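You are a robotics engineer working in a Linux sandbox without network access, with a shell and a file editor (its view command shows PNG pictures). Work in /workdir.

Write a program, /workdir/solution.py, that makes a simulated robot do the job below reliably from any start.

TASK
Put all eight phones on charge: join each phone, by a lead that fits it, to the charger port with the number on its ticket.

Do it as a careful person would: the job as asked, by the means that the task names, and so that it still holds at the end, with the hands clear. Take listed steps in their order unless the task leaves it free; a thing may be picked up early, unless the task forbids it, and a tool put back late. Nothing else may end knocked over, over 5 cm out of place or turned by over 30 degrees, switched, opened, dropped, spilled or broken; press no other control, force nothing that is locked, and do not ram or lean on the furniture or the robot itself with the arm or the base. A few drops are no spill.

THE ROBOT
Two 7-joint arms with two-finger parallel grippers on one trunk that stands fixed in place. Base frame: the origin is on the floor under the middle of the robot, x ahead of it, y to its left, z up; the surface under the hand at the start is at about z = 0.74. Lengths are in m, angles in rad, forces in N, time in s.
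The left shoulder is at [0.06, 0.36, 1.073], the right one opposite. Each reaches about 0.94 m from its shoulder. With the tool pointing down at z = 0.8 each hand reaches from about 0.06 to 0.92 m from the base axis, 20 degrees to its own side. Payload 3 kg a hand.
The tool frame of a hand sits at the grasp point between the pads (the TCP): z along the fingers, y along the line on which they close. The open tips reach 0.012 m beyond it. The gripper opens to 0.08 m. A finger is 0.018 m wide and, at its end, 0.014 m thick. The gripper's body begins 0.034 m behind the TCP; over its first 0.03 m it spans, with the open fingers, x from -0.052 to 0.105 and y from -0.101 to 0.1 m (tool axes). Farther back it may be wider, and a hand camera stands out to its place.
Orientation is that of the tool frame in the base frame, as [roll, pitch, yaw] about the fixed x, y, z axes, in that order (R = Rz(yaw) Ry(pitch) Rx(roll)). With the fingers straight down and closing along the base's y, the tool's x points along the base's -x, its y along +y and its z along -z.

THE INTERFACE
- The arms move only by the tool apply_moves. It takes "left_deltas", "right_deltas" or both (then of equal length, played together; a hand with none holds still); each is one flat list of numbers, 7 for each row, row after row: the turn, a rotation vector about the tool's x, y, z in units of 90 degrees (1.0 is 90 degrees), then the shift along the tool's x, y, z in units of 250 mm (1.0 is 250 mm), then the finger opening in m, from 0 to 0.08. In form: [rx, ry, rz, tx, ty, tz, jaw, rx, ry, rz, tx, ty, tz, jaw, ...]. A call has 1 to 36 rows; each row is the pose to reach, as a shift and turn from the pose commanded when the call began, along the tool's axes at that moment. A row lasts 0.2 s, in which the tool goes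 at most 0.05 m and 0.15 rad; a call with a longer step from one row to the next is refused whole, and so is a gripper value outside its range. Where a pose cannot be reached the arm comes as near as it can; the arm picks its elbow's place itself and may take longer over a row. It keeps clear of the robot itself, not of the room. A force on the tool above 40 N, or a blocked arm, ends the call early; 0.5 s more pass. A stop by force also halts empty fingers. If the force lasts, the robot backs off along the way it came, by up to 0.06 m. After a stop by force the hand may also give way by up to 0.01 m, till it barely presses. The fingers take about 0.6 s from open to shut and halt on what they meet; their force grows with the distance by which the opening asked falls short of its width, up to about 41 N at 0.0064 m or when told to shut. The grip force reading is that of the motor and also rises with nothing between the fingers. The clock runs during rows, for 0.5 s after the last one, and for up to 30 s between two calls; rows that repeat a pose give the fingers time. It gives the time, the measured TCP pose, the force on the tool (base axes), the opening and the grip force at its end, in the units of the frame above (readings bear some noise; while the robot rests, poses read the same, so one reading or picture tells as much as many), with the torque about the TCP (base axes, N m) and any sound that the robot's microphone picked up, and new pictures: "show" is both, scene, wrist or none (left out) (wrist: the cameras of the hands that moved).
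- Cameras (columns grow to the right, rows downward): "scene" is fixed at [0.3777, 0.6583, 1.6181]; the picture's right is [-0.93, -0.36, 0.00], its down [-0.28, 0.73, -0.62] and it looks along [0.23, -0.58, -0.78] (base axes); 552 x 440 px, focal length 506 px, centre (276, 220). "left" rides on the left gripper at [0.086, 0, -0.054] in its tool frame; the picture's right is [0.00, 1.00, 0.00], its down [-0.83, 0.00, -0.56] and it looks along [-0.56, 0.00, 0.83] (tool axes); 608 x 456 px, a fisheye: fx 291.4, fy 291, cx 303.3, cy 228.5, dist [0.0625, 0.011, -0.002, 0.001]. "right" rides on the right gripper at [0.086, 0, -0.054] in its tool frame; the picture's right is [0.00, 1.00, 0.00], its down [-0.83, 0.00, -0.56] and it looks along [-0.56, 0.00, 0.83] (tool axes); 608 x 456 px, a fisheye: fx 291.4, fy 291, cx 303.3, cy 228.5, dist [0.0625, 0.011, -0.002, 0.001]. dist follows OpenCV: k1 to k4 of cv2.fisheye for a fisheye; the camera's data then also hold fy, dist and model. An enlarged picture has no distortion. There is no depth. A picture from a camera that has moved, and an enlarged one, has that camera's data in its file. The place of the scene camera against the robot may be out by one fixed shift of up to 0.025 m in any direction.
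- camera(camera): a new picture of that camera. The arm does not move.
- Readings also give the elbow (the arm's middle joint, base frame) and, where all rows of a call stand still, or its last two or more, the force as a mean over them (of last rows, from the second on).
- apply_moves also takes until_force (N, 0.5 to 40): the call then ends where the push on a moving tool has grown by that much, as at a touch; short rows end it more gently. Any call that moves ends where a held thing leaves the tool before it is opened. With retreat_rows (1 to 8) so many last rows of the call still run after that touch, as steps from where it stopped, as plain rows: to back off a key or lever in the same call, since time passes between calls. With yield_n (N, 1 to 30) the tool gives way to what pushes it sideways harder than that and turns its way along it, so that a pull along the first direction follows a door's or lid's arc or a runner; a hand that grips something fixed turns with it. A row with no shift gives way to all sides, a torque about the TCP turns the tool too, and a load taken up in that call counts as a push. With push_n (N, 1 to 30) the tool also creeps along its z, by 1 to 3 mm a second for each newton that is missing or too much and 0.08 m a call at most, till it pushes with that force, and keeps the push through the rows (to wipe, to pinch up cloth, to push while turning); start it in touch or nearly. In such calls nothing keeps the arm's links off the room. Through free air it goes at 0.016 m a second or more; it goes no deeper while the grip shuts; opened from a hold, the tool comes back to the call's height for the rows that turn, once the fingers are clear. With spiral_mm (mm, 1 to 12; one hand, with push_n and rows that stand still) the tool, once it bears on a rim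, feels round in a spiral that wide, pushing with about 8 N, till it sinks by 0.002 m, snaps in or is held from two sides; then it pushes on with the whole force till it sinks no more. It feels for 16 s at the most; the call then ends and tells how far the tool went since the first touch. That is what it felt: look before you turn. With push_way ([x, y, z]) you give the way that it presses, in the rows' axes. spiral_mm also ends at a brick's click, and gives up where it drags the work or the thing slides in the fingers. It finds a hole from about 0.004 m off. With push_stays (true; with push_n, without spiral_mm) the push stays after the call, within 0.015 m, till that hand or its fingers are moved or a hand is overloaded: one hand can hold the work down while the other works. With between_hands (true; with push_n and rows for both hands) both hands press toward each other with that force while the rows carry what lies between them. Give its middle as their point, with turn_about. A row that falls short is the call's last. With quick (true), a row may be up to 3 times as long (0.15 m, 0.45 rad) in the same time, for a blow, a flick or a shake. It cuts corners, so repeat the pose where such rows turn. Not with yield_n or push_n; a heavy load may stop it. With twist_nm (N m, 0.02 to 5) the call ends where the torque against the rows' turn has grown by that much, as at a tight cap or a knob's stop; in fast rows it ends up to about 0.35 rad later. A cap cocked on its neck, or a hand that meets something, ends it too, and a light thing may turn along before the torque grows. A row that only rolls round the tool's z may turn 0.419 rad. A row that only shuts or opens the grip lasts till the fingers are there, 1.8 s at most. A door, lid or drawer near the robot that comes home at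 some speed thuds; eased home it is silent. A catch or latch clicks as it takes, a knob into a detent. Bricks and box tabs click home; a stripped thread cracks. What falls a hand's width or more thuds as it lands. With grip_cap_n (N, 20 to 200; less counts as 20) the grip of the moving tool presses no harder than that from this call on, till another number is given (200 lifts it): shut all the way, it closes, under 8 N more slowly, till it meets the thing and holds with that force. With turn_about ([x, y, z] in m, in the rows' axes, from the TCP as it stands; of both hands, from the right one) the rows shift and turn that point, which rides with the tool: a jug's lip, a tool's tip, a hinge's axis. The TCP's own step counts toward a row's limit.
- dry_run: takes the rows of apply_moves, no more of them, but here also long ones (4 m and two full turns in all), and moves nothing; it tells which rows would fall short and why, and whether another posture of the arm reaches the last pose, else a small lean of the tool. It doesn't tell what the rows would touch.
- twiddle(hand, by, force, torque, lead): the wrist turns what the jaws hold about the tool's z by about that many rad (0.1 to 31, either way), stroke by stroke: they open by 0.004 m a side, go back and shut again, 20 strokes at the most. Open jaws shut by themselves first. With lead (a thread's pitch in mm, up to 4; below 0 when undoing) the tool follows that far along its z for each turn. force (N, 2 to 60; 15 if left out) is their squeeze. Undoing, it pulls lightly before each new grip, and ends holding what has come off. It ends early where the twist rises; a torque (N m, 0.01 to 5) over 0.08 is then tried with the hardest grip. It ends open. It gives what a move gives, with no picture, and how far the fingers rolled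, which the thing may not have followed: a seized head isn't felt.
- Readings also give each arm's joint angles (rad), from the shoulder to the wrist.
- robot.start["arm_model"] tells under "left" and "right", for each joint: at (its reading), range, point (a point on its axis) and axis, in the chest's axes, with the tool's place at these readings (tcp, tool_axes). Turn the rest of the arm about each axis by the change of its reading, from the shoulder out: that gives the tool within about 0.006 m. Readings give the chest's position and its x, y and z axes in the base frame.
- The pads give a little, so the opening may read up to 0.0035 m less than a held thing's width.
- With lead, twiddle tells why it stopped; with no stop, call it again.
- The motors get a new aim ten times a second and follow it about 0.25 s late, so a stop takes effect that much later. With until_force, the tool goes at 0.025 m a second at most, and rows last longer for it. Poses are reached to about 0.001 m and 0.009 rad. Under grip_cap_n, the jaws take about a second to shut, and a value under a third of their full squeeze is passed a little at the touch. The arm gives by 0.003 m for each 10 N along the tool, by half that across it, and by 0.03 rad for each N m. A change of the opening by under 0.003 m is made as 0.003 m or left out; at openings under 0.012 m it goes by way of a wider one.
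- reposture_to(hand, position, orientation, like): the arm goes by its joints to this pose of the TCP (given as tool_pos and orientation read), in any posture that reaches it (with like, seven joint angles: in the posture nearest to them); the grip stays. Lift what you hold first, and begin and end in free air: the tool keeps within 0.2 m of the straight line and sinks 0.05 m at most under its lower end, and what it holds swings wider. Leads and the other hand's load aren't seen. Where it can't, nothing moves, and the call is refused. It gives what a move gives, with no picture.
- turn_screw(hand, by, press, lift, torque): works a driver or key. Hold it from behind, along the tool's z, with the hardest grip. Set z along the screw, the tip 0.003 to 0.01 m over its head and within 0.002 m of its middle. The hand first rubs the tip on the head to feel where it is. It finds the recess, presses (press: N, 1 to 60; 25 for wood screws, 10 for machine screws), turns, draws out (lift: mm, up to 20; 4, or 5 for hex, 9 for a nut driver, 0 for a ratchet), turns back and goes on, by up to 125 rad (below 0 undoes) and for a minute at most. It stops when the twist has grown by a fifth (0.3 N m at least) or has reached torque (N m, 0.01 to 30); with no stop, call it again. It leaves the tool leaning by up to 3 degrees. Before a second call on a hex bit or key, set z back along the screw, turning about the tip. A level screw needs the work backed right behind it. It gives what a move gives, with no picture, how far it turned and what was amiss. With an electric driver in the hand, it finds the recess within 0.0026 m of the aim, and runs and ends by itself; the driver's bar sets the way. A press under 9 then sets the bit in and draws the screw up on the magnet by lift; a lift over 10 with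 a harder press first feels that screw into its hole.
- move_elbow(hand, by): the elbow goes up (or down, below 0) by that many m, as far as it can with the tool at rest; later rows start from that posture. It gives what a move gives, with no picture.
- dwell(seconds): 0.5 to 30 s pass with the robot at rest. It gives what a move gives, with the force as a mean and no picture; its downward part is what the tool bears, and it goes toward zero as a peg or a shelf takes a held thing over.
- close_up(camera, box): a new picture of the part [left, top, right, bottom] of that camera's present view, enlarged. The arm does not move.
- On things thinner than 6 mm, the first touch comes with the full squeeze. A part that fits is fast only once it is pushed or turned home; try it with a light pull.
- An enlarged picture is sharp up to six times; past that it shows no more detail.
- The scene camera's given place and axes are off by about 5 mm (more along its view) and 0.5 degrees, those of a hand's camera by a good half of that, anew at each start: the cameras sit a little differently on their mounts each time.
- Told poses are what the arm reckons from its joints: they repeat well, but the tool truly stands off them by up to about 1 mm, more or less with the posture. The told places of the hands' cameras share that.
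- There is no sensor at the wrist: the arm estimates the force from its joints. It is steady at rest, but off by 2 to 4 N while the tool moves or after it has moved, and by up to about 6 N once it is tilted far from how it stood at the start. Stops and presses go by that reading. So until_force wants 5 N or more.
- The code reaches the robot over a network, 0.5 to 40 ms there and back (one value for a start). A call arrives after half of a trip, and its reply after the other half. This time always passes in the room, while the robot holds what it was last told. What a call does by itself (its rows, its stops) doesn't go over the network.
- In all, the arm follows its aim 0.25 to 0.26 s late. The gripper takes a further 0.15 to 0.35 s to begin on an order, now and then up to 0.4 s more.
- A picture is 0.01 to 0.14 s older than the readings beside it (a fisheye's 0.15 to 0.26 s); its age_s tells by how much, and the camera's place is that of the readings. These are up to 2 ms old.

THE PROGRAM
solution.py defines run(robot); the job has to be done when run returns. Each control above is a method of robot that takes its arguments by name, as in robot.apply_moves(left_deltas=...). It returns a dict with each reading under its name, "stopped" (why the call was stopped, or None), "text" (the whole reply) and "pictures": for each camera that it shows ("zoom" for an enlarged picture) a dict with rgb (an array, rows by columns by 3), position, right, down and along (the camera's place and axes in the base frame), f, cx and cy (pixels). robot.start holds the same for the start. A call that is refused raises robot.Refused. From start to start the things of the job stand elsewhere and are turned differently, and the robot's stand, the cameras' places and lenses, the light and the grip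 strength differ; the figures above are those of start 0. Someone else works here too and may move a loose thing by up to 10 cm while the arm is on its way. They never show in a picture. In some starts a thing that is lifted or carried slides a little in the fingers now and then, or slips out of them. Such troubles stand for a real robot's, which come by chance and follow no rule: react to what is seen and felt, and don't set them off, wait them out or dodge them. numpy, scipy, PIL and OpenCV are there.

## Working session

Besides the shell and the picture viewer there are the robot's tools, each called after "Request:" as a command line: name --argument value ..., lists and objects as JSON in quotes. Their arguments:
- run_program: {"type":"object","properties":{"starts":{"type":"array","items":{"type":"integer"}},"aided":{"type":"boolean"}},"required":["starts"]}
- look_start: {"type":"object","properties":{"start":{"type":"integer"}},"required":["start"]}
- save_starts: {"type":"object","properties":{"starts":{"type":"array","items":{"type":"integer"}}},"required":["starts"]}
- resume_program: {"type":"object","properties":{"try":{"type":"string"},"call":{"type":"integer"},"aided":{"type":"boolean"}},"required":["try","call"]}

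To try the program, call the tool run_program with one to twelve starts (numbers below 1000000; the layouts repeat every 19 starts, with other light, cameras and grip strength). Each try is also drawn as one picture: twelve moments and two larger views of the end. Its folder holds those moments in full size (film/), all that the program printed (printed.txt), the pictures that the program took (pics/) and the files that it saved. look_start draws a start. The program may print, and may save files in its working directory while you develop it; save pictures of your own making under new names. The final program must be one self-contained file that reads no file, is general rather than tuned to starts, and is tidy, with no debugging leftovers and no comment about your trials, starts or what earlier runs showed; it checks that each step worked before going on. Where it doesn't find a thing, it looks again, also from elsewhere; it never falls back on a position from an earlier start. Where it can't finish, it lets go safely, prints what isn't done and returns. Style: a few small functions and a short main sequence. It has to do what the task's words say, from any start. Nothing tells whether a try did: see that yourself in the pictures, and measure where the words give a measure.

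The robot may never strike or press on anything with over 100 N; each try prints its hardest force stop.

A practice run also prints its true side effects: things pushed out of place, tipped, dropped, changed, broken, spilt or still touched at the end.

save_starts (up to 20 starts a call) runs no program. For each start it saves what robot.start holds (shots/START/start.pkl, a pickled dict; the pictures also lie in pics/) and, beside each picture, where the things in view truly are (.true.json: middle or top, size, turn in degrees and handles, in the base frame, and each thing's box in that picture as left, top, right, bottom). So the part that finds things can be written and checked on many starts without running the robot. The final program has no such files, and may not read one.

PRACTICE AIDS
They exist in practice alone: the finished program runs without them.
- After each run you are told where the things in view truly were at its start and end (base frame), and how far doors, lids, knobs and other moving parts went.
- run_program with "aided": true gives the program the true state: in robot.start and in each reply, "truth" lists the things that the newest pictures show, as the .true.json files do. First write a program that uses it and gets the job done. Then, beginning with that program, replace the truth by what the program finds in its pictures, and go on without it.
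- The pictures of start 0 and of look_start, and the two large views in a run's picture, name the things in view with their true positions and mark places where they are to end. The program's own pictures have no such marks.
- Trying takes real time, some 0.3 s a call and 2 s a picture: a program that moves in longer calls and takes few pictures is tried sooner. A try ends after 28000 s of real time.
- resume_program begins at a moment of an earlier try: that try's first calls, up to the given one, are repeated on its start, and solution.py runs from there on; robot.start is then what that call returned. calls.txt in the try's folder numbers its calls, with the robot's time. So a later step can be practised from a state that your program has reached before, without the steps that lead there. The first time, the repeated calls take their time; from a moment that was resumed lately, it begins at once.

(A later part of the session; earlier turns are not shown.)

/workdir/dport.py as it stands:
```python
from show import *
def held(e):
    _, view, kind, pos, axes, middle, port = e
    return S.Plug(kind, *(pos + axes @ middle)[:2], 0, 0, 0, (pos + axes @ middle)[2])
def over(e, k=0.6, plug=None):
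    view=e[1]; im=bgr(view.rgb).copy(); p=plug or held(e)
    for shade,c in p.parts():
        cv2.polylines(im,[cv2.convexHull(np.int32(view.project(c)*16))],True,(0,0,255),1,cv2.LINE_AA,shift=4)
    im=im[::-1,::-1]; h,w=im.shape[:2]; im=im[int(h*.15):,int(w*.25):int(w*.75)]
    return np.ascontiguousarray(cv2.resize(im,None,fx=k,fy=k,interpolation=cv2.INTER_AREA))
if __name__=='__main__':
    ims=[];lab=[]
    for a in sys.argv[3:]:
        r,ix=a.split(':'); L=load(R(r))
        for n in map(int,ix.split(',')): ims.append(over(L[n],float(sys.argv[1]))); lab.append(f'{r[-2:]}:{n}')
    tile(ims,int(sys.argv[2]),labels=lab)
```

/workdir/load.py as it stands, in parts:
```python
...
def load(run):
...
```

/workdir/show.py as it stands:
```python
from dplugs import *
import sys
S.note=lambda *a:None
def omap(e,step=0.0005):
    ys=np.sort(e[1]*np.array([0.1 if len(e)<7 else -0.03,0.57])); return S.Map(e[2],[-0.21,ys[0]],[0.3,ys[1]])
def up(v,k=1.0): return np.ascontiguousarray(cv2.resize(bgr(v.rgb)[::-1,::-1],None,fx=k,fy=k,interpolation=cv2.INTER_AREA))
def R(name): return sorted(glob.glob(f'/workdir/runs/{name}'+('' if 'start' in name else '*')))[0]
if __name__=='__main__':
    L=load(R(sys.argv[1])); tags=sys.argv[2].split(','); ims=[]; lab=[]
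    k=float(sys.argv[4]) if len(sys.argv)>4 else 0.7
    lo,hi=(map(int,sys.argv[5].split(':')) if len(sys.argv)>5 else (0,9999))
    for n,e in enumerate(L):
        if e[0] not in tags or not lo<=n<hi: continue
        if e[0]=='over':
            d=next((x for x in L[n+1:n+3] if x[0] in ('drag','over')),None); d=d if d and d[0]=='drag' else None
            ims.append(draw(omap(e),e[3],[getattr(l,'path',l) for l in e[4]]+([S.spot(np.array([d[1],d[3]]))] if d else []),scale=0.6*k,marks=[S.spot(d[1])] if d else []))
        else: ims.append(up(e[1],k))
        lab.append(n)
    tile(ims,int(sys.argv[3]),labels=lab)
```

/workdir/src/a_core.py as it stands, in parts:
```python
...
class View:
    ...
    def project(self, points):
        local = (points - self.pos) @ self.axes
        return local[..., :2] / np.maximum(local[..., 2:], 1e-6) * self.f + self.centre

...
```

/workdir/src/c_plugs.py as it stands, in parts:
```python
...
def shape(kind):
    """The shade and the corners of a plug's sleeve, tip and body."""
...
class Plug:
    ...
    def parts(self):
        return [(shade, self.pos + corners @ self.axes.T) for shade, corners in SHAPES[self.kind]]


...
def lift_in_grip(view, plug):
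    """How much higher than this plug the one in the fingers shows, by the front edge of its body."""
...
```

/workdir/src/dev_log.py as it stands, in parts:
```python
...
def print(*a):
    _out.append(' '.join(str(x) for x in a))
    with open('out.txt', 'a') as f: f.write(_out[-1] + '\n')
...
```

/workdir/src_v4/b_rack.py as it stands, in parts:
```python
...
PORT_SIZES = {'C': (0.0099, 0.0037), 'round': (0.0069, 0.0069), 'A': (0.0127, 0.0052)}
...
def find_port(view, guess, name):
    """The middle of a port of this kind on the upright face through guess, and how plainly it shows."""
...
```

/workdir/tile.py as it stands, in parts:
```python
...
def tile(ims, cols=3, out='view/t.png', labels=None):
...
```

View /workdir/view/t.png

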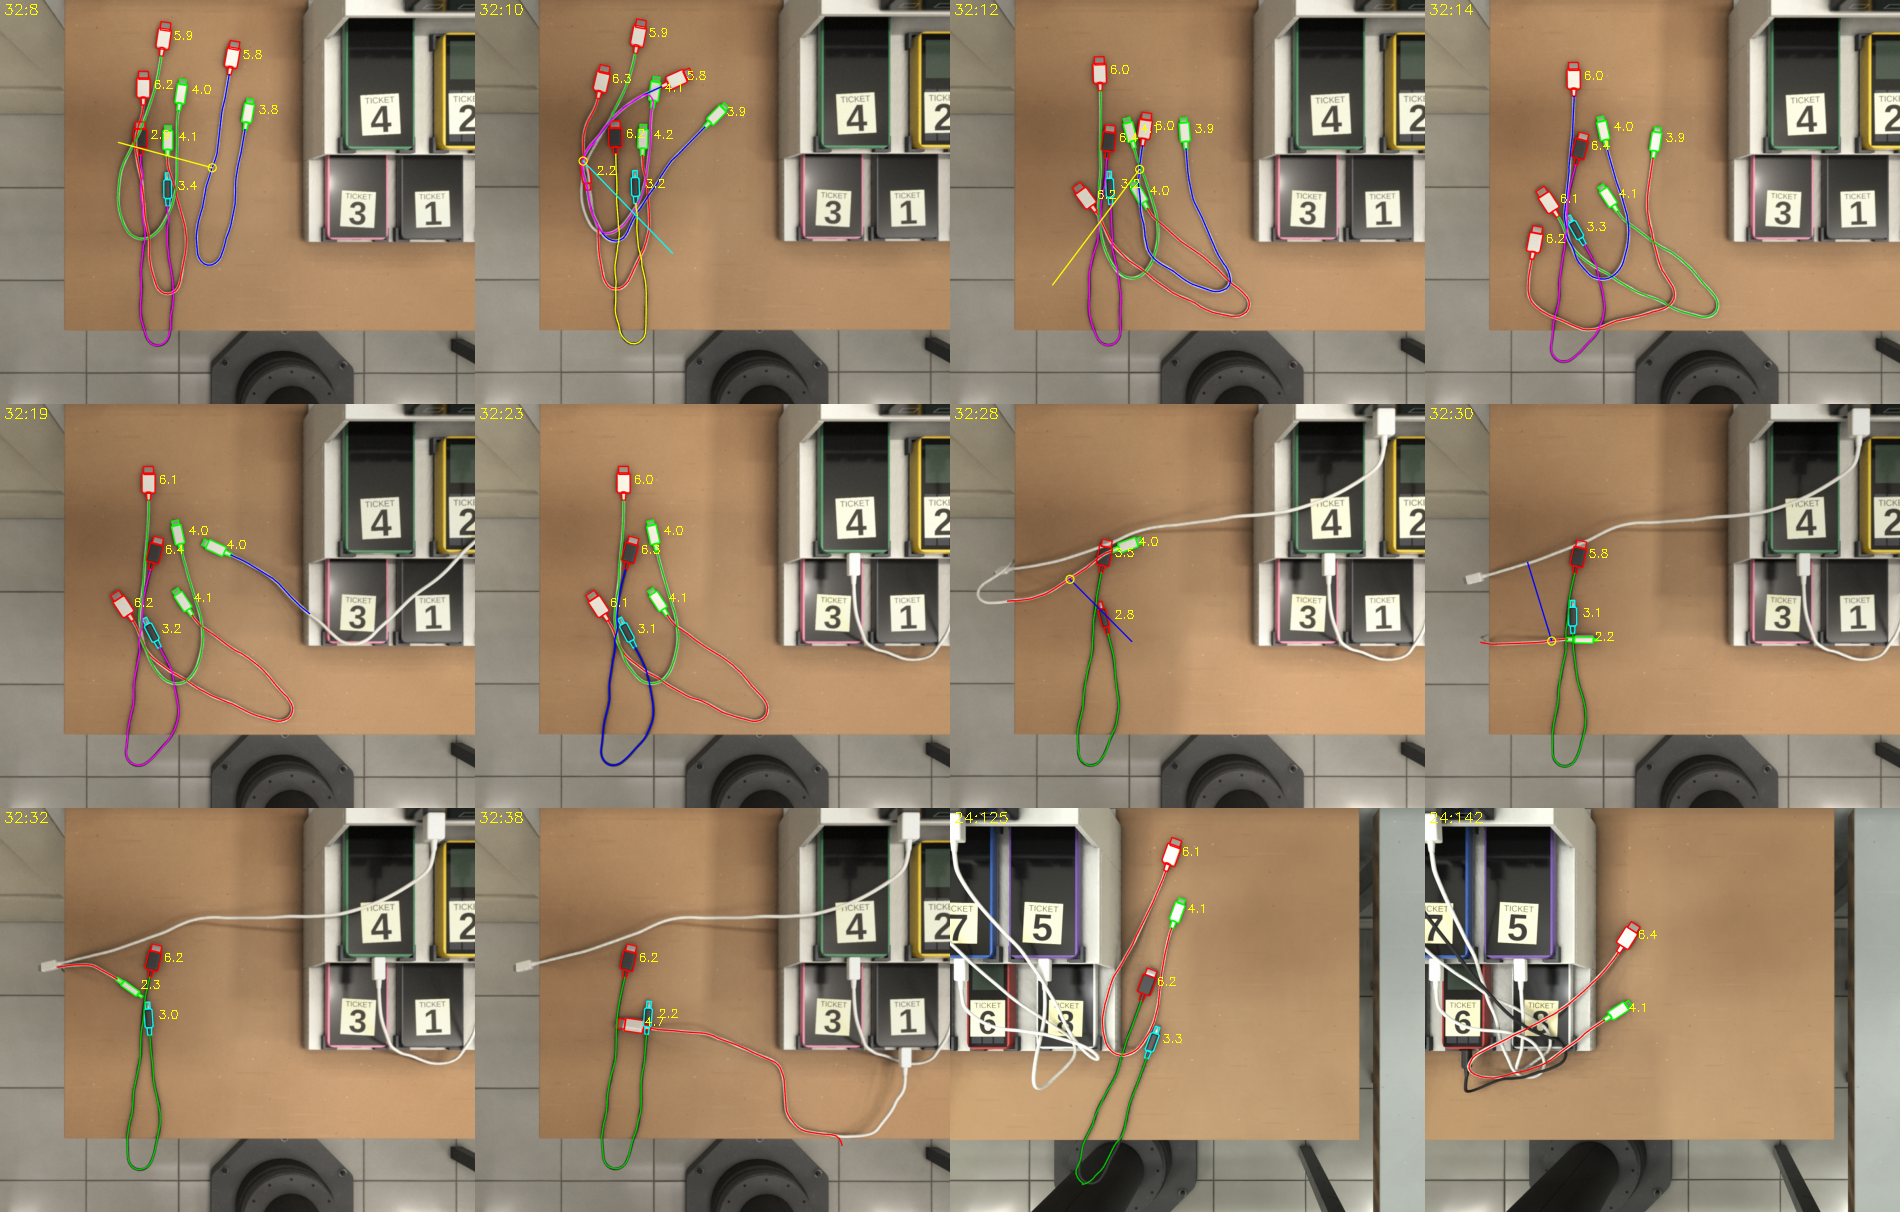

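```bash
cd /workdir && python - <<'E'
from dport import *
ims=[];lab=[]
for r,ix in (('030_start28',(11,20,29,33,44,64,90,94)),('030_start30',(11,15,24,109,122)),('030_start32',(63,67)),('030_start23',(67,93,11)),('030_start34',(11,60))):
    L=load(R(r))
    for n in ix:
        e=L[n]; v=e[1]; im=bgr(v.rgb).copy(); p=held(e)
        for shade,c in p.parts(): cv2.polylines(im,[cv2.convexHull(np.int32(v.project(c)*16))],True,(0,0,255),1,cv2.LINE_AA,shift=4)
        w,h=S.PORT_SIZES['A']; c=e[6]+np.array([[0,a*w/2,b*h/2] for a,b in((1,1),(1,-1),(-1,-1),(-1,1))]); cv2.polylines(im,[np.int32(v.project(c)*16)],True,(0,255,0),1,cv2.LINE_AA,shift=4)
        im=im[::-1,::-1]; H,W=im.shape[:2]; ims.append(np.ascontiguousarray(cv2.resize(im[int(H*.15):,int(W*.27):int(W*.73)],None,fx=.7,fy=.7,interpolation=cv2.INTER_AREA))); lab.append(f'{r[-2:]}:{n}')
        seen,sc=S.find_port(v,e[6],'A'); print(r[-2:],n,'port',((seen-e[6])*1e3).round(1)[1:],round(float(sc),2),'lift %.1f'%(1e3*S.lift_in_grip(v,p)),end=' | ')
tile(ims,10,labels=lab)
E
```

```text
28 11 port [0.  0.5] 0.22 lift -0.2 | 28 20 port [-0.1  2.5] 0.11 lift -0.2 | 28 29 port [-0.1  0.2] 0.31 lift -0.2 | 28 33 port [-0.1  0.3] 0.29 lift -1.0 | 28 44 port [0.1 0.3] 0.49 lift -0.8 | 28 64 port [-0.2  0.2] 0.43 lift -0.4 | 28 90 port [-0.2 -0.1] 0.61 lift -2.0 | 28 94 port [-0.1 -0.1] 0.64 lift -1.2 | 30 11 port [0.6 1.4] 0.09 lift -1.2 | 30 15 port [ 0.3 -1. ] 0.28 lift -0.8 | 30 24 port [ 0.8 -2.6] 0.05 lift 2.2 | 30 109 port [ 0.6 -0.8] 0.4 lift -3.4 | 30 122 port [-1.1  5. ] 0.1 lift -0.8 | 32 63 port [-0.1 -0. ] 0.71 lift -1.8 | 32 67 port [-0.3  3.3] 0.3 lift 5.8 | 23 67 port [-0.5 -0.6] 0.62 lift -1.6 | 23 93 port [-0.4 -0.7] 0.51 lift 1.6 | 23 11 port [-0.3 -0.4] 0.44 lift 2.6 | 34 11 port [-0.7 -0.3] 0.84 lift -0.8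 | 34 60 port [ 0.3 -0.1] 0.8 lift -0.8 | 
```

View /workdir/view/t.png

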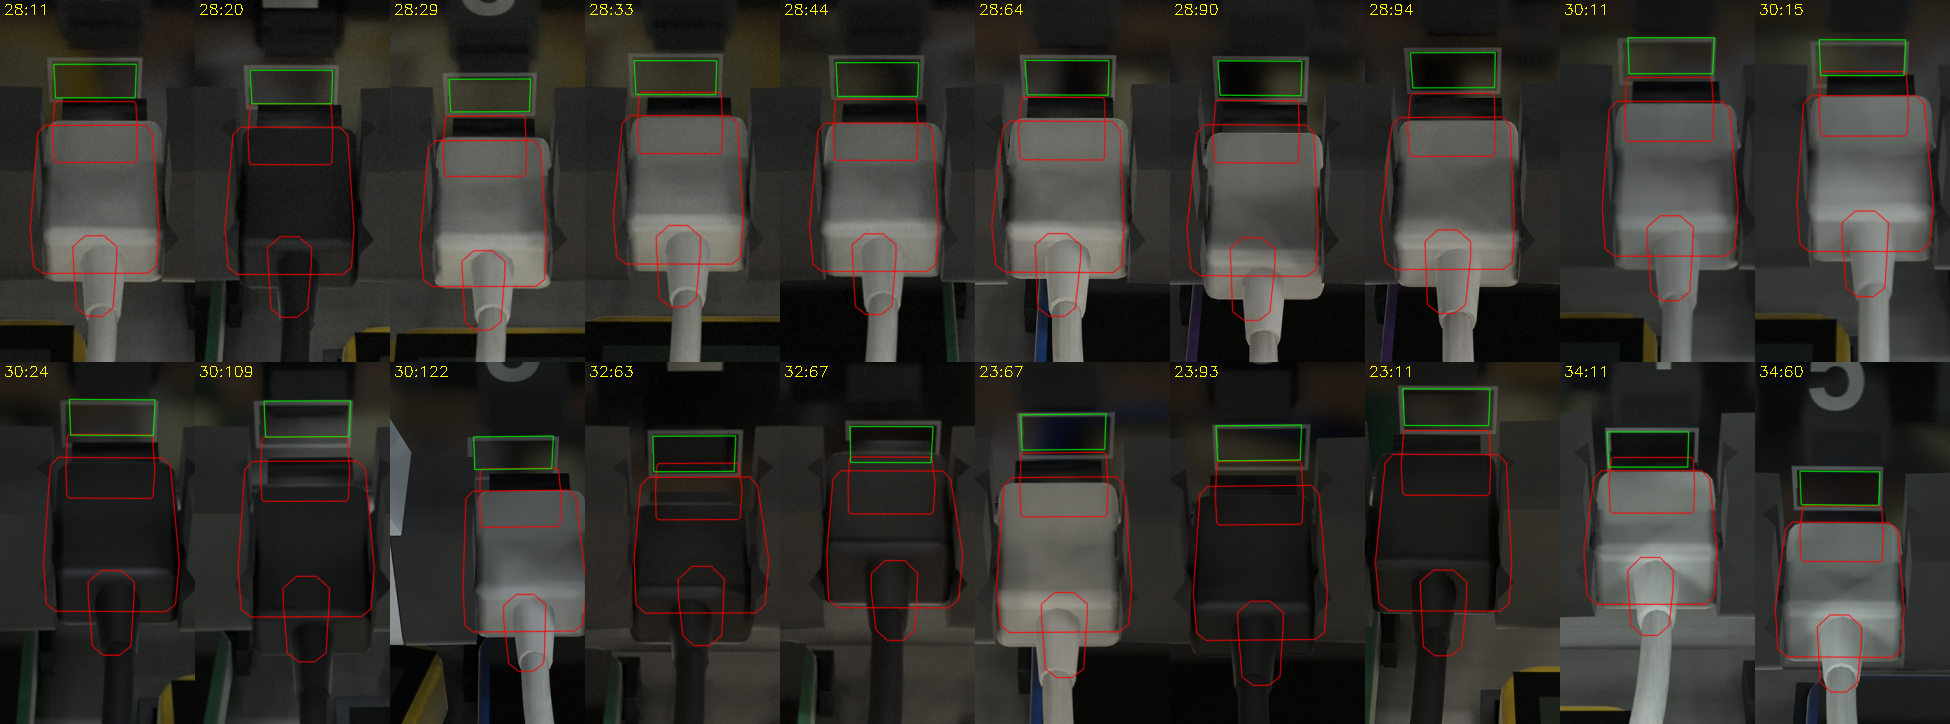

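```bash
cd /workdir; ls; wc -l src/*.py; cat mk.sh
```

```text
ba0.pkl
ba0.py
cal_all.pkl
cal_all.py
callof.py
counter.txt
d17.py
dall.py
dclose.py
dedge.py
dev.py
dfit.py
dfit2.py
dhand.py
dheld.py
dheld2.py
dleads.py
dlow.py
dmeas.py
dover.py
dpair.py
dpairs.py
dplugs.py
dport.py
dseat.py
dtest.py
dv.py
dzone.py
ik.py
lg.py
load.py
mk.sh
ortho0.py
pano.py
pics
ports0.py
ports1.py
runs
shots
show.py
solution.py
src
src_v1
src_v2
src_v3
src_v4
start0
sub.py
tile.py
view
   213 src/a_core.py
   182 src/b_rack.py
   185 src/c_plugs.py
   153 src/d_leads.py
    39 src/dev_log.py
    16 src/dev_main.py
   131 src/e_plan.py
    49 src/explore_base.py
   288 src/f_hands.py
   186 src/g_job.py
    69 src/x_exp1.py
    31 src/x_exp10.py
    38 src/x_exp11.py
    34 src/x_exp12.py
    44 src/x_exp13.py
    11 src/x_exp14.py
    18 src/x_exp15.py
    18 src/x_exp16.py
    15 src/x_exp17.py
    16 src/x_exp18.py
    16 src/x_exp2.py
    29 src/x_exp3.py
    14 src/x_exp4.py
    12 src/x_exp5.py
    12 src/x_exp6.py
    30 src/x_exp7.py
    18 src/x_exp8.py
    22 src/x_exp9.py
    55 src/x_help.py
     8 src/x_setup.py
    36 src/x_survey.py
     8 src/x_t.py
  1996 total
cd /workdir; cat src/[a-h]_*.py src/dev_log.py src/dev_main.py $1 > solution.py; python -c "import solution"
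```

```bash
cd /workdir; cat src/a_core.py src/b_rack.py
```

```text
"""Put eight phones on charge: join each one to the charger port that its ticket names."""
from collections import namedtuple
from contextlib import suppress
from itertools import combinations, product

import numpy as np
import cv2
from scipy import ndimage
from scipy.optimize import least_squares, linear_sum_assignment, minimize
from scipy.spatial import cKDTree
from scipy.spatial.transform import Rotation

UP = np.array([0.0, 0.0, 1.0])
TABLE_Z = 0.74
FINGER_TIP = 0.012      # how far the fingers reach beyond the TCP
NEAR, FAR = 0.3, 0.79   # how near to and far from its shoulder an upright hand can work


class Failed(Exception):
    """A step did not work."""


# ---------------------------------------------------------------- geometry

def turn(yaw=0.0, pitch=0.0, roll=0.0):
    """Axes of a thing that heads along yaw, with its nose raised by pitch."""
    return Rotation.from_euler('xyz', [roll, -pitch, yaw]).as_matrix()


def tool_axes(yaw=0.0, pitch=0.0, roll=0.0):
    """Fingers down, camera looking along yaw; pitch leans the finger tips that way."""
    return turn(yaw, pitch, roll) @ np.diag([-1.0, 1.0, -1.0])


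def wrap(angle):
    return (angle + np.pi) % (2 * np.pi) - np.pi


def flat(points):
    """Places on the table as complex numbers."""
    return np.asarray(points)[..., :2] @ [1, 1j]


def spot(place, z=0.0):
    return np.stack([place.real, place.imag, z + 0 * place.real], axis=-1)


def ramp(value, low, high):
    return np.clip((value - low) / (high - low), 0, 1)


def plane(origin, down, across, rows, cols):
    """A grid of points in space: origin + rows * down + cols * across."""
    return (np.asarray(origin) + np.multiply.outer(rows, down)[:, None]
            + np.multiply.outer(cols, across)[None])


def span(half, step):
    n = round(half / step)
    return np.arange(-n, n + 1) * step


def peak(score):
    """Row and column of the highest score, to a fraction of a cell."""
    index = np.unravel_index(np.argmax(score), score.shape)
    place = np.array(index, float)
    for axis, i in enumerate(index):
        if 0 < i < score.shape[axis] - 1:
            a, b, c = np.moveaxis(score, axis, -1)[index[:axis] + index[axis + 1:]][i - 1:i + 2]
            place[axis] += 0.5 * (a - c) / min(a - 2 * b + c, -1e-9)
    return place


# ---------------------------------------------------------------- cameras and arms

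class View:
    """An enlarged (pinhole) picture of a hand's camera, with the mount's error taken out."""

    def __init__(self, picture, arm):
        self.rgb = np.ascontiguousarray(picture['rgb'])
        self.f = float(picture['f'])
        self.centre = np.array([picture['cx'], picture['cy']]) - 0.5
        self.told_pos, self.told_axes = arm.camera_pose(picture)
        self.correct(arm.mount_error)

    def correct(self, mount_error):
        self.pos = self.told_pos + self.told_axes @ mount_error[:3]
        self.axes = self.told_axes @ Rotation.from_rotvec(mount_error[3:]).as_matrix()

    def project(self, points):
        local = (points - self.pos) @ self.axes
        return local[..., :2] / np.maximum(local[..., 2:], 1e-6) * self.f + self.centre

    def inset(self, points):
        """How many pixels inside the picture's border points show."""
        pixels = self.project(points)
        return np.minimum(pixels, np.array(self.rgb.shape[1::-1]) - 1 - pixels).min(axis=-1)

    def sees(self, points, margin=0):
        return self.inset(points) >= margin

    def sample(self, grid):
        """The colours seen at a grid of points in space."""
        pixels = self.project(grid).astype(np.float32)
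        return cv2.remap(self.rgb, pixels[..., 0], pixels[..., 1], cv2.INTER_LINEAR,
                         borderMode=cv2.BORDER_REPLICATE).astype(np.float32)


class Arm:
    """One arm with its gripper and camera. Poses are in the frame set by use_frame, at first the base frame."""

    def __init__(self, robot, name, sounds):
        self.robot, self.name, self.side = robot, name, 1 if name == 'left' else -1
        self.reply, self.lens = robot.start, robot.start['pictures'][name]
        self.jaw, self.sounds, self.posture = 0.08, sounds, list(robot.start[name + '_joint angles'])
        self.use_frame(np.zeros(3), np.eye(3))
        pos, axes = self.camera_pose(self.lens)
        self.mount_pos, self.mount_axes = self.axes.T @ (pos - self.pos), self.axes.T @ axes
        self.mount_error = np.zeros(6)

    def use_frame(self, origin, axes):
        self.origin, self.frame = origin, axes
        self.shoulder = flat(([0.06, self.side * 0.36, 0] - origin) @ axes)
        self.read(self.reply)

    def camera_pose(self, picture):
        axes = Rotation.from_matrix(np.array([picture['right'], picture['down'], picture['along']], float).T)
        return (picture['position'] - self.origin) @ self.frame, self.frame.T @ axes.as_matrix()

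    def read(self, reply):
        self.reply = reply
        self.pos = (reply[self.name + '_tool_pos'] - self.origin) @ self.frame
        self.axes = self.frame.T @ Rotation.from_euler('xyz', reply[self.name + '_orientation']).as_matrix()
        self.force = reply[self.name + '_force'] @ self.frame  # dev
        self.width = reply[self.name + '_width']
        return reply

    def reachable(self, pos):
        """The nearest place to pos that is not too close to the shoulder."""
        out, least = flat(pos) - self.shoulder, NEAR - 0.02 + 0.025 * ramp(pos[2] + self.origin[2] - TABLE_Z, 0.03, 0.12)
        return spot(self.shoulder + out * max(least / abs(out), 1), pos[2])

    def play(self, rows, **options):
        """Run rows of (turn, shift), given in the frame's axes from the present pose."""
        deltas = [[*(spin @ self.axes / (np.pi / 2)), *(shift @ self.axes / 0.25), self.jaw] for spin, shift in rows]
        return self.read(self.listen(self.robot.apply_moves(**{self.name + '_deltas': np.ravel(deltas).tolist()}, **options)))

    def move(self, pos, axes=None, step=0.035, rest=0, **options):
        """Go straight to a pose, at most step m a row, then stand still for rest rows; gives whether nothing stopped it."""
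        spin = np.zeros(3) if axes is None else Rotation.from_matrix(axes @ self.axes.T).as_rotvec()
        if abs(np.angle(flat(-self.axes[:, 0])) + spin[2]) > np.pi:     # the short way round would overturn the wrist
            return self.move((self.pos + pos) / 2, tool_axes(), step) and self.move(pos, axes, step, rest, **options)
        count = int(max(np.linalg.norm(pos - self.pos) / step, np.linalg.norm(spin) / 0.13)) + 1
        shares = (np.minimum(np.arange(1, count + rest + 1), count) / count)[:36]
        rows = [(spin * s, self.reachable(self.pos + s * (pos - self.pos)) - self.pos) for s in shares]
        return not self.play(rows, **options)['stopped'] and (shares[-1] == 1 or self.move(pos, axes, step, rest, **options))

    def go(self, pos, axes=None, **options):
        """Move through free air, and fail unless the hand gets there."""
        pos = self.reachable(pos)
        arrived = self.move(pos, axes, **options) and np.linalg.norm(self.pos - pos) < 0.01
        if not arrived or (axes is not None and Rotation.from_matrix(axes @ self.axes.T).magnitude() > 0.1):
            raise Failed(f'the {self.name} hand did not get to {np.round(pos, 3)}: {self.reply["stopped"] or "out of reach"}')

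    def rise(self, height):
        if self.pos[2] < height - 0.005:
            self.move(spot(flat(self.pos), height))

    def unwind(self):
        """Bring the elbow back upright where it has swung aside, and open it where it is folded shut."""
        joints, out = self.name + '_joint angles', flat(self.pos) - self.shoulder
        if self.reply[joints][3] > 3:
            self.move(self.pos + spot(0.04 * out / abs(out)))
        if abs(self.reply[joints][2]) > 0.7:
            with suppress(self.robot.Refused):
                self.read(self.robot.reposture_to(hand=self.name, position=list(self.reply[self.name + '_tool_pos']),
                                                  orientation=list(self.reply[self.name + '_orientation']), like=self.posture))

    def listen(self, reply):
        self.sounds += [line for line in reply['text'].splitlines() if line.startswith('heard')]
        return reply

    def heard(self, sound):
        """Whether this sound has come since it was last asked for."""
        count, self.sounds[:] = len(self.sounds), [line for line in self.sounds if sound not in line]
        return len(self.sounds) < count

    def grip(self, opening):
        self.jaw = float(opening)
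        self.move(self.pos, rest=3)

    def holds(self, width):
        """Whether the fingers are shut on a thing about this wide."""
        return self.jaw == 0 and -0.0022 < self.width - width < 0.0004

    def pixels(self, points):
        """Where points lie in the hand camera's present fisheye view."""
        local = (points - self.pos - self.axes @ self.mount_pos) @ (self.axes @ self.mount_axes)
        radius = np.maximum(np.hypot(local[:, 0], local[:, 1]), 1e-9)
        angle = np.arctan2(radius, local[:, 2])
        bent = angle * np.polyval([*self.lens['dist'][::-1], 1.0], angle ** 2)
        return local[:, :2] * (bent / radius)[:, None] * self.lens['f'] + [self.lens['cx'], self.lens['cy']]

    def look(self, points, margin=0.0):
        """An enlarged picture that takes in these points, with a margin in m round them."""
        corners = margin * np.vstack([np.eye(3), -np.eye(3)])
        pixels = self.pixels((np.reshape(points, (-1, 1, 3)) + corners).reshape(-1, 3))
        size = np.array(self.lens['rgb'].shape[1::-1])
        low = np.clip(pixels.min(0), 0, size - 40)
        high = np.clip(pixels.max(0), low + 40, size)
        reply = self.listen(self.robot.close_up(camera=self.name, box=[*low.tolist(), *high.tolist()]))
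        return View(reply['pictures']['zoom'], self)


# ---------------------------------------------------------------- the rack

# Rack frame: origin on the table under the middle of the lower row of phone ports, x into the ports.
SLOTS = np.array([[x, y, z] for x, z in ((0.0, 0.024), (0.1, 0.074)) for y in (0.132, 0.044, -0.044, -0.132)])
TICKET_AT = np.array([0.0365, 0.0, 0.0115])     # from a slot's floor under the port
PORT_HEIGHTS = {'C': 0.0053, 'round': 0.0077}   # over a slot's floor
PORT_SIZES = {'C': (0.0099, 0.0037), 'round': (0.0069, 0.0069), 'A': (0.0127, 0.0052)}
CHARGER_PORTS = np.array([[0.222, 0.112 - 0.032 * i, 0.136] for i in range(8)])
DIGITS = """
..###..  .#####.  .#####.  ...###.  .#####.  ..####.  #######  .#####.
#####..  ###.###  ###.###  ...###.  ###....  .##.###  ....###  ###.###
#..##..  ##...##  .#...##  ..####.  ##.....  ##.....  ....##.  ##...##
...##..  ....###  ....##.  .##.##.  ######.  ##.##..  ....##.  .##.##.
...##..  ...###.  ..####.  .#..##.  ###.###  #######  ...##..  .#####.
...##..  ..###..  .....##  ##..##.  .....##  ##...##  ..##...  ##...##
...##..  .##....  ##...##  #######  .....##  ##...##  ..##...  ##...##
..###..  #######  ###.###  ....##.  ###.###  .##.###  ..##...  ###.###
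#######  #######  .#####.  ....##.  .#####.  ..####.  .###...  .#####.
"""


def ticket_colour(rgb):
    """High on the pale yellow of a ticket."""
    pale = np.minimum(rgb[..., 0], rgb[..., 1])
    return pale * np.clip((pale - rgb[..., 2]) / (0.12 * pale + 1) + 0.3, 0.2, 1) * np.clip(rgb[..., 2] / (0.5 * pale + 1), 0, 1)


def find_rack(view):
    """The rack's origin and yaw, roughly, from the two rows of tickets; None if they don't show."""
    step = 0.003
    xs, ys = np.arange(0.2, 0.95, step), np.arange(-0.55, 0.55, step)
    tickets = SLOTS + TICKET_AT
    maps = {}
    for z in set(tickets[:, 2]):
        grid = plane([0, 0, TABLE_Z + z], [1, 0, 0], [0, 1, 0], xs, ys)
        colour = ticket_colour(view.sample(grid)) * view.sees(grid)
        maps[z] = np.sqrt(np.maximum(cv2.blur(colour, (13, 13)) - cv2.blur(colour, (21, 21)), 0))
    best = (0, None, None)
    for yaw in span(0.3, 0.03):
        total = sum(ndimage.shift(maps[z], -(turn(yaw) @ [x, y, 0])[:2] / step, order=0) for x, y, z in tickets)
        if total.max() > best[0]:
            row, col = peak(total)
            best = (total.max(), np.array([xs[0] + row * step, ys[0] + col * step, TABLE_Z]), yaw)
    return best


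def ticket_corners(view, middle):
    """The corners of the ticket near middle, on the level of middle; None if it isn't plainly seen."""
    step = 0.0005
    grid = plane(middle, [1, 0, 0], [0, 1, 0], span(0.04, step), span(0.04, step))
    colour = ticket_colour(view.sample(grid))
    paper = colour > 0.6 * np.percentile(colour[50:110, 50:110], 80)
    labels, _ = ndimage.label(ndimage.binary_opening(ndimage.binary_fill_holes(paper), iterations=5))
    if not labels[80, 80]:
        return None
    box = cv2.boxPoints(cv2.minAreaRect(np.argwhere(labels == labels[80, 80]).astype(np.float32)))
    lines, offsets = [], span(4, 0.25)
    for a, b in zip(box, np.roll(box, -1, 0)):
        out = np.array([b[1] - a[1], a[0] - b[0]]) / np.linalg.norm(b - a)
        out *= np.sign(out @ (a - box.mean(0)))
        strip = plane(a, b - a, out, np.linspace(0.1, 0.9, 30), offsets)
        drop = -np.gradient(ndimage.map_coordinates(colour, strip.transpose(2, 0, 1), order=1), axis=1)
        drop = np.maximum(drop - 0.4 * drop.max(1, keepdims=True), 0) + 1e-9
        edge = strip[:, len(offsets) // 2] + np.outer(drop @ offsets / drop.sum(1), out)
        dx, dy, x, y = cv2.fitLine(edge.astype(np.float32), cv2.DIST_HUBER, 0.3, 0.01, 0.01).ravel()
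        lines.append([-dy, dx, dy * x - dx * y])
    crossings = np.cross(lines, np.roll(lines, -1, 0))
    local = (crossings[:, :2] / crossings[:, 2:] - 80) * step
    local = local[np.argsort(np.arctan2(*(local - local.mean(0)).T[::-1]))]
    corners = middle + np.c_[local, np.zeros(4)]
    sides = np.linalg.norm(local - np.roll(local, 1, 0), axis=1)
    return corners if np.all(abs(sides - 0.0415) < 0.004) and view.sees(corners, 3).all() else None


def fit_mounts(sightings):
    """Both cameras' mount errors and the tickets' corners, from (hand, view, ticket, corners) sightings."""
    hand, ticket = (np.array([s[i] for s in sightings]) for i in (0, 2))
    pos, axes = np.array([s[1].told_pos for s in sightings]), np.array([s[1].told_axes for s in sightings])
    rays = np.array([(s[3] - s[1].pos) @ s[1].axes for s in sightings])
    rays /= np.linalg.norm(rays, axis=2, keepdims=True)

    def misses(x):
        errors, corners = x[:12].reshape(2, 6), x[12:].reshape(8, 4, 3)
        local = (corners[ticket] - pos[:, None]) @ axes - errors[hand, None, :3]
        local = local @ Rotation.from_rotvec(errors[:, 3:]).as_matrix()[hand]
        return np.r_[np.cross(rays, local).ravel(), 0.03 * x[:12]]

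    guess = [np.median([s[3] for s in sightings if s[2] == i], axis=0) for i in range(8)]
    fit = least_squares(misses, np.r_[np.zeros(12), np.ravel(guess)], loss='soft_l1', f_scale=0.0002, x_scale=0.001)
    return fit.x[:12].reshape(2, 6), fit.x[12:].reshape(8, 4, 3)


def glyph(ink):
    """The largest mark in a picture, cut out and scaled for comparing."""
    labels, _ = ndimage.label(ink)
    rows, cols = np.nonzero(labels == np.argmax(np.bincount(labels[labels > 0])))
    mark = np.float32(ink[rows.min():rows.max() + 1, cols.min():cols.max() + 1])
    mark = cv2.GaussianBlur(cv2.resize(mark, (16, 24), interpolation=cv2.INTER_AREA), (0, 0), 1.0)
    return ((mark - mark.mean()) / np.linalg.norm(mark - mark.mean())).ravel()


def ticket_glyph(view, corners):
    up, left = (corners[1] + corners[2]) / 2 - corners.mean(0), (corners[2] + corners[3]) / 2 - corners.mean(0)
    grey = view.sample(plane(corners.mean(0), -up, -left, np.linspace(-0.55, 0.92, 74), span(0.7, 0.02))).mean(-1)
    return glyph(grey < np.mean(np.percentile(grey, [5, 90])))


def read_tickets(glyphs):
    """The numbers 1 to 8, shared out among the tickets' glyphs by their likeness."""
    drawn = np.array([[c == '#' for c in row] for row in DIGITS.split()]).reshape(9, 8, 7)
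    digits = [glyph(np.kron(drawn[:, n], np.ones((4, 4))) > 0) for n in range(8)]
    return linear_sum_assignment(np.array(glyphs) @ np.array(digits).T, maximize=True)[1] + 1


def find_port(view, guess, name):
    """The middle of a port of this kind on the upright face through guess, and how plainly it shows."""
    step, (width, height) = 0.0001, PORT_SIZES[name]
    face = np.log(view.sample(plane(guess, UP, [0, 1, 0], span(0.014, step), span(0.014, step))).min(-1) + 15)
    y, z = np.meshgrid(span(0.009, step), span(0.009, step))
    beside, above = abs(y) - width / 2, abs(z) - height / 2
    outside = np.hypot(y, z) - width / 2 if name == 'round' else np.maximum(beside, above)
    edge = outside * np.exp(-0.5 * (outside / 0.0003) ** 2)
    score = 1
    for side in ((beside > above) & (y > 0), (beside > above) & (y < 0), (beside <= above) & (z > 0), (beside <= above) & (z < 0)):
        bright, dark = np.maximum(edge * side, 0), np.maximum(-edge * side, 0)
        kernel = np.float32(bright / bright.sum() - dark / dark.sum())
        score = score * np.maximum(cv2.matchTemplate(face, kernel, cv2.TM_CCORR), 0) ** 0.25
    row, col = (peak(score) - 50) * step
    return guess + [0, col, row], score.max()


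def park(arm):
    """Take the hand up and out to its own side."""
    place = ([0.42, arm.side * 0.45, 1.1] - arm.origin) @ arm.frame
    arm.rise(place[2] - 0.1)
    arm.move(place, arm.frame.T @ tool_axes())


def locate_rack(arms):
    """Find the rack from above and make it the arms' frame."""
    left, right = arms
    park(right)
    for x, y, z in ((0.48, 0.0, 1.12), (0.42, 0.08, 1.2), (0.54, -0.05, 1.2)):
        left.move(np.array([x, y, z]), tool_axes(0, -0.15), rest=1)
        score, origin, yaw = find_rack(left.look([[0.33, 0.32, 0.78], [0.33, -0.38, 0.78], [0.8, 0.32, 0.8], [0.8, -0.38, 0.8]]))
        if score > 30:
            for arm in arms:
                arm.use_frame(origin, turn(yaw))
            return
    raise Failed('the rack of phones was not found')


def sight_tickets(arm):
    """Look at the tickets from several sides; gives (hand, view, ticket, corners) for each one plainly seen."""
    sightings = []
    for x, y, z, yaw, pitch, roll in ((0.08, 0.04, 0.24, 0, 0, 0), (0.06, 0.04, 0.22, -1.1, 0, 0), (0.06, 0.04, 0.22, 0, 0, 0.35),
                                      (0.06, 0, 0.22, 1, 0, 0), (0.03, 0.1, 0.17, 0, 0.2, 0), (0.06, 0.1, 0.2, 0, -0.25, -0.3)):
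        arm.move(np.array([x, arm.side * y, z]), tool_axes(arm.side * yaw, pitch, arm.side * roll), rest=2)
        view = arm.look(SLOTS + TICKET_AT, 0.03)
        for ticket, middle in enumerate(SLOTS + TICKET_AT):
            corners = ticket_corners(view, middle)
            if corners is not None:
                sightings.append((int(arm.side < 0), view, ticket, corners))
    park(arm)
    return sightings


def calibrate(arms):
    """Set both cameras and the rack's frame right by the tickets, and read the tickets' numbers."""
    sightings = sight_tickets(arms[0]) + sight_tickets(arms[1])
    if len({ticket for _, _, ticket, _ in sightings}) < 8:
        raise Failed('not all eight tickets were seen')
    errors, corners = fit_mounts(sightings)
    middles = corners.mean(1)
    skew = np.polyfit(middles[:, 1], (middles - SLOTS)[:, 0], 1)[0]
    offset = (middles - (SLOTS + TICKET_AT) @ turn(-skew).T).mean(0) * [1, 1, 0]
    for arm, error in zip(arms, errors):
        arm.mount_error = error
        arm.use_frame(arm.origin + arm.frame @ offset, arm.frame @ turn(-skew))
    return read_tickets([np.mean([ticket_glyph(view, seen) for _, view, i, seen in sightings if i == ticket], axis=0)
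                         for ticket in range(8)])
```

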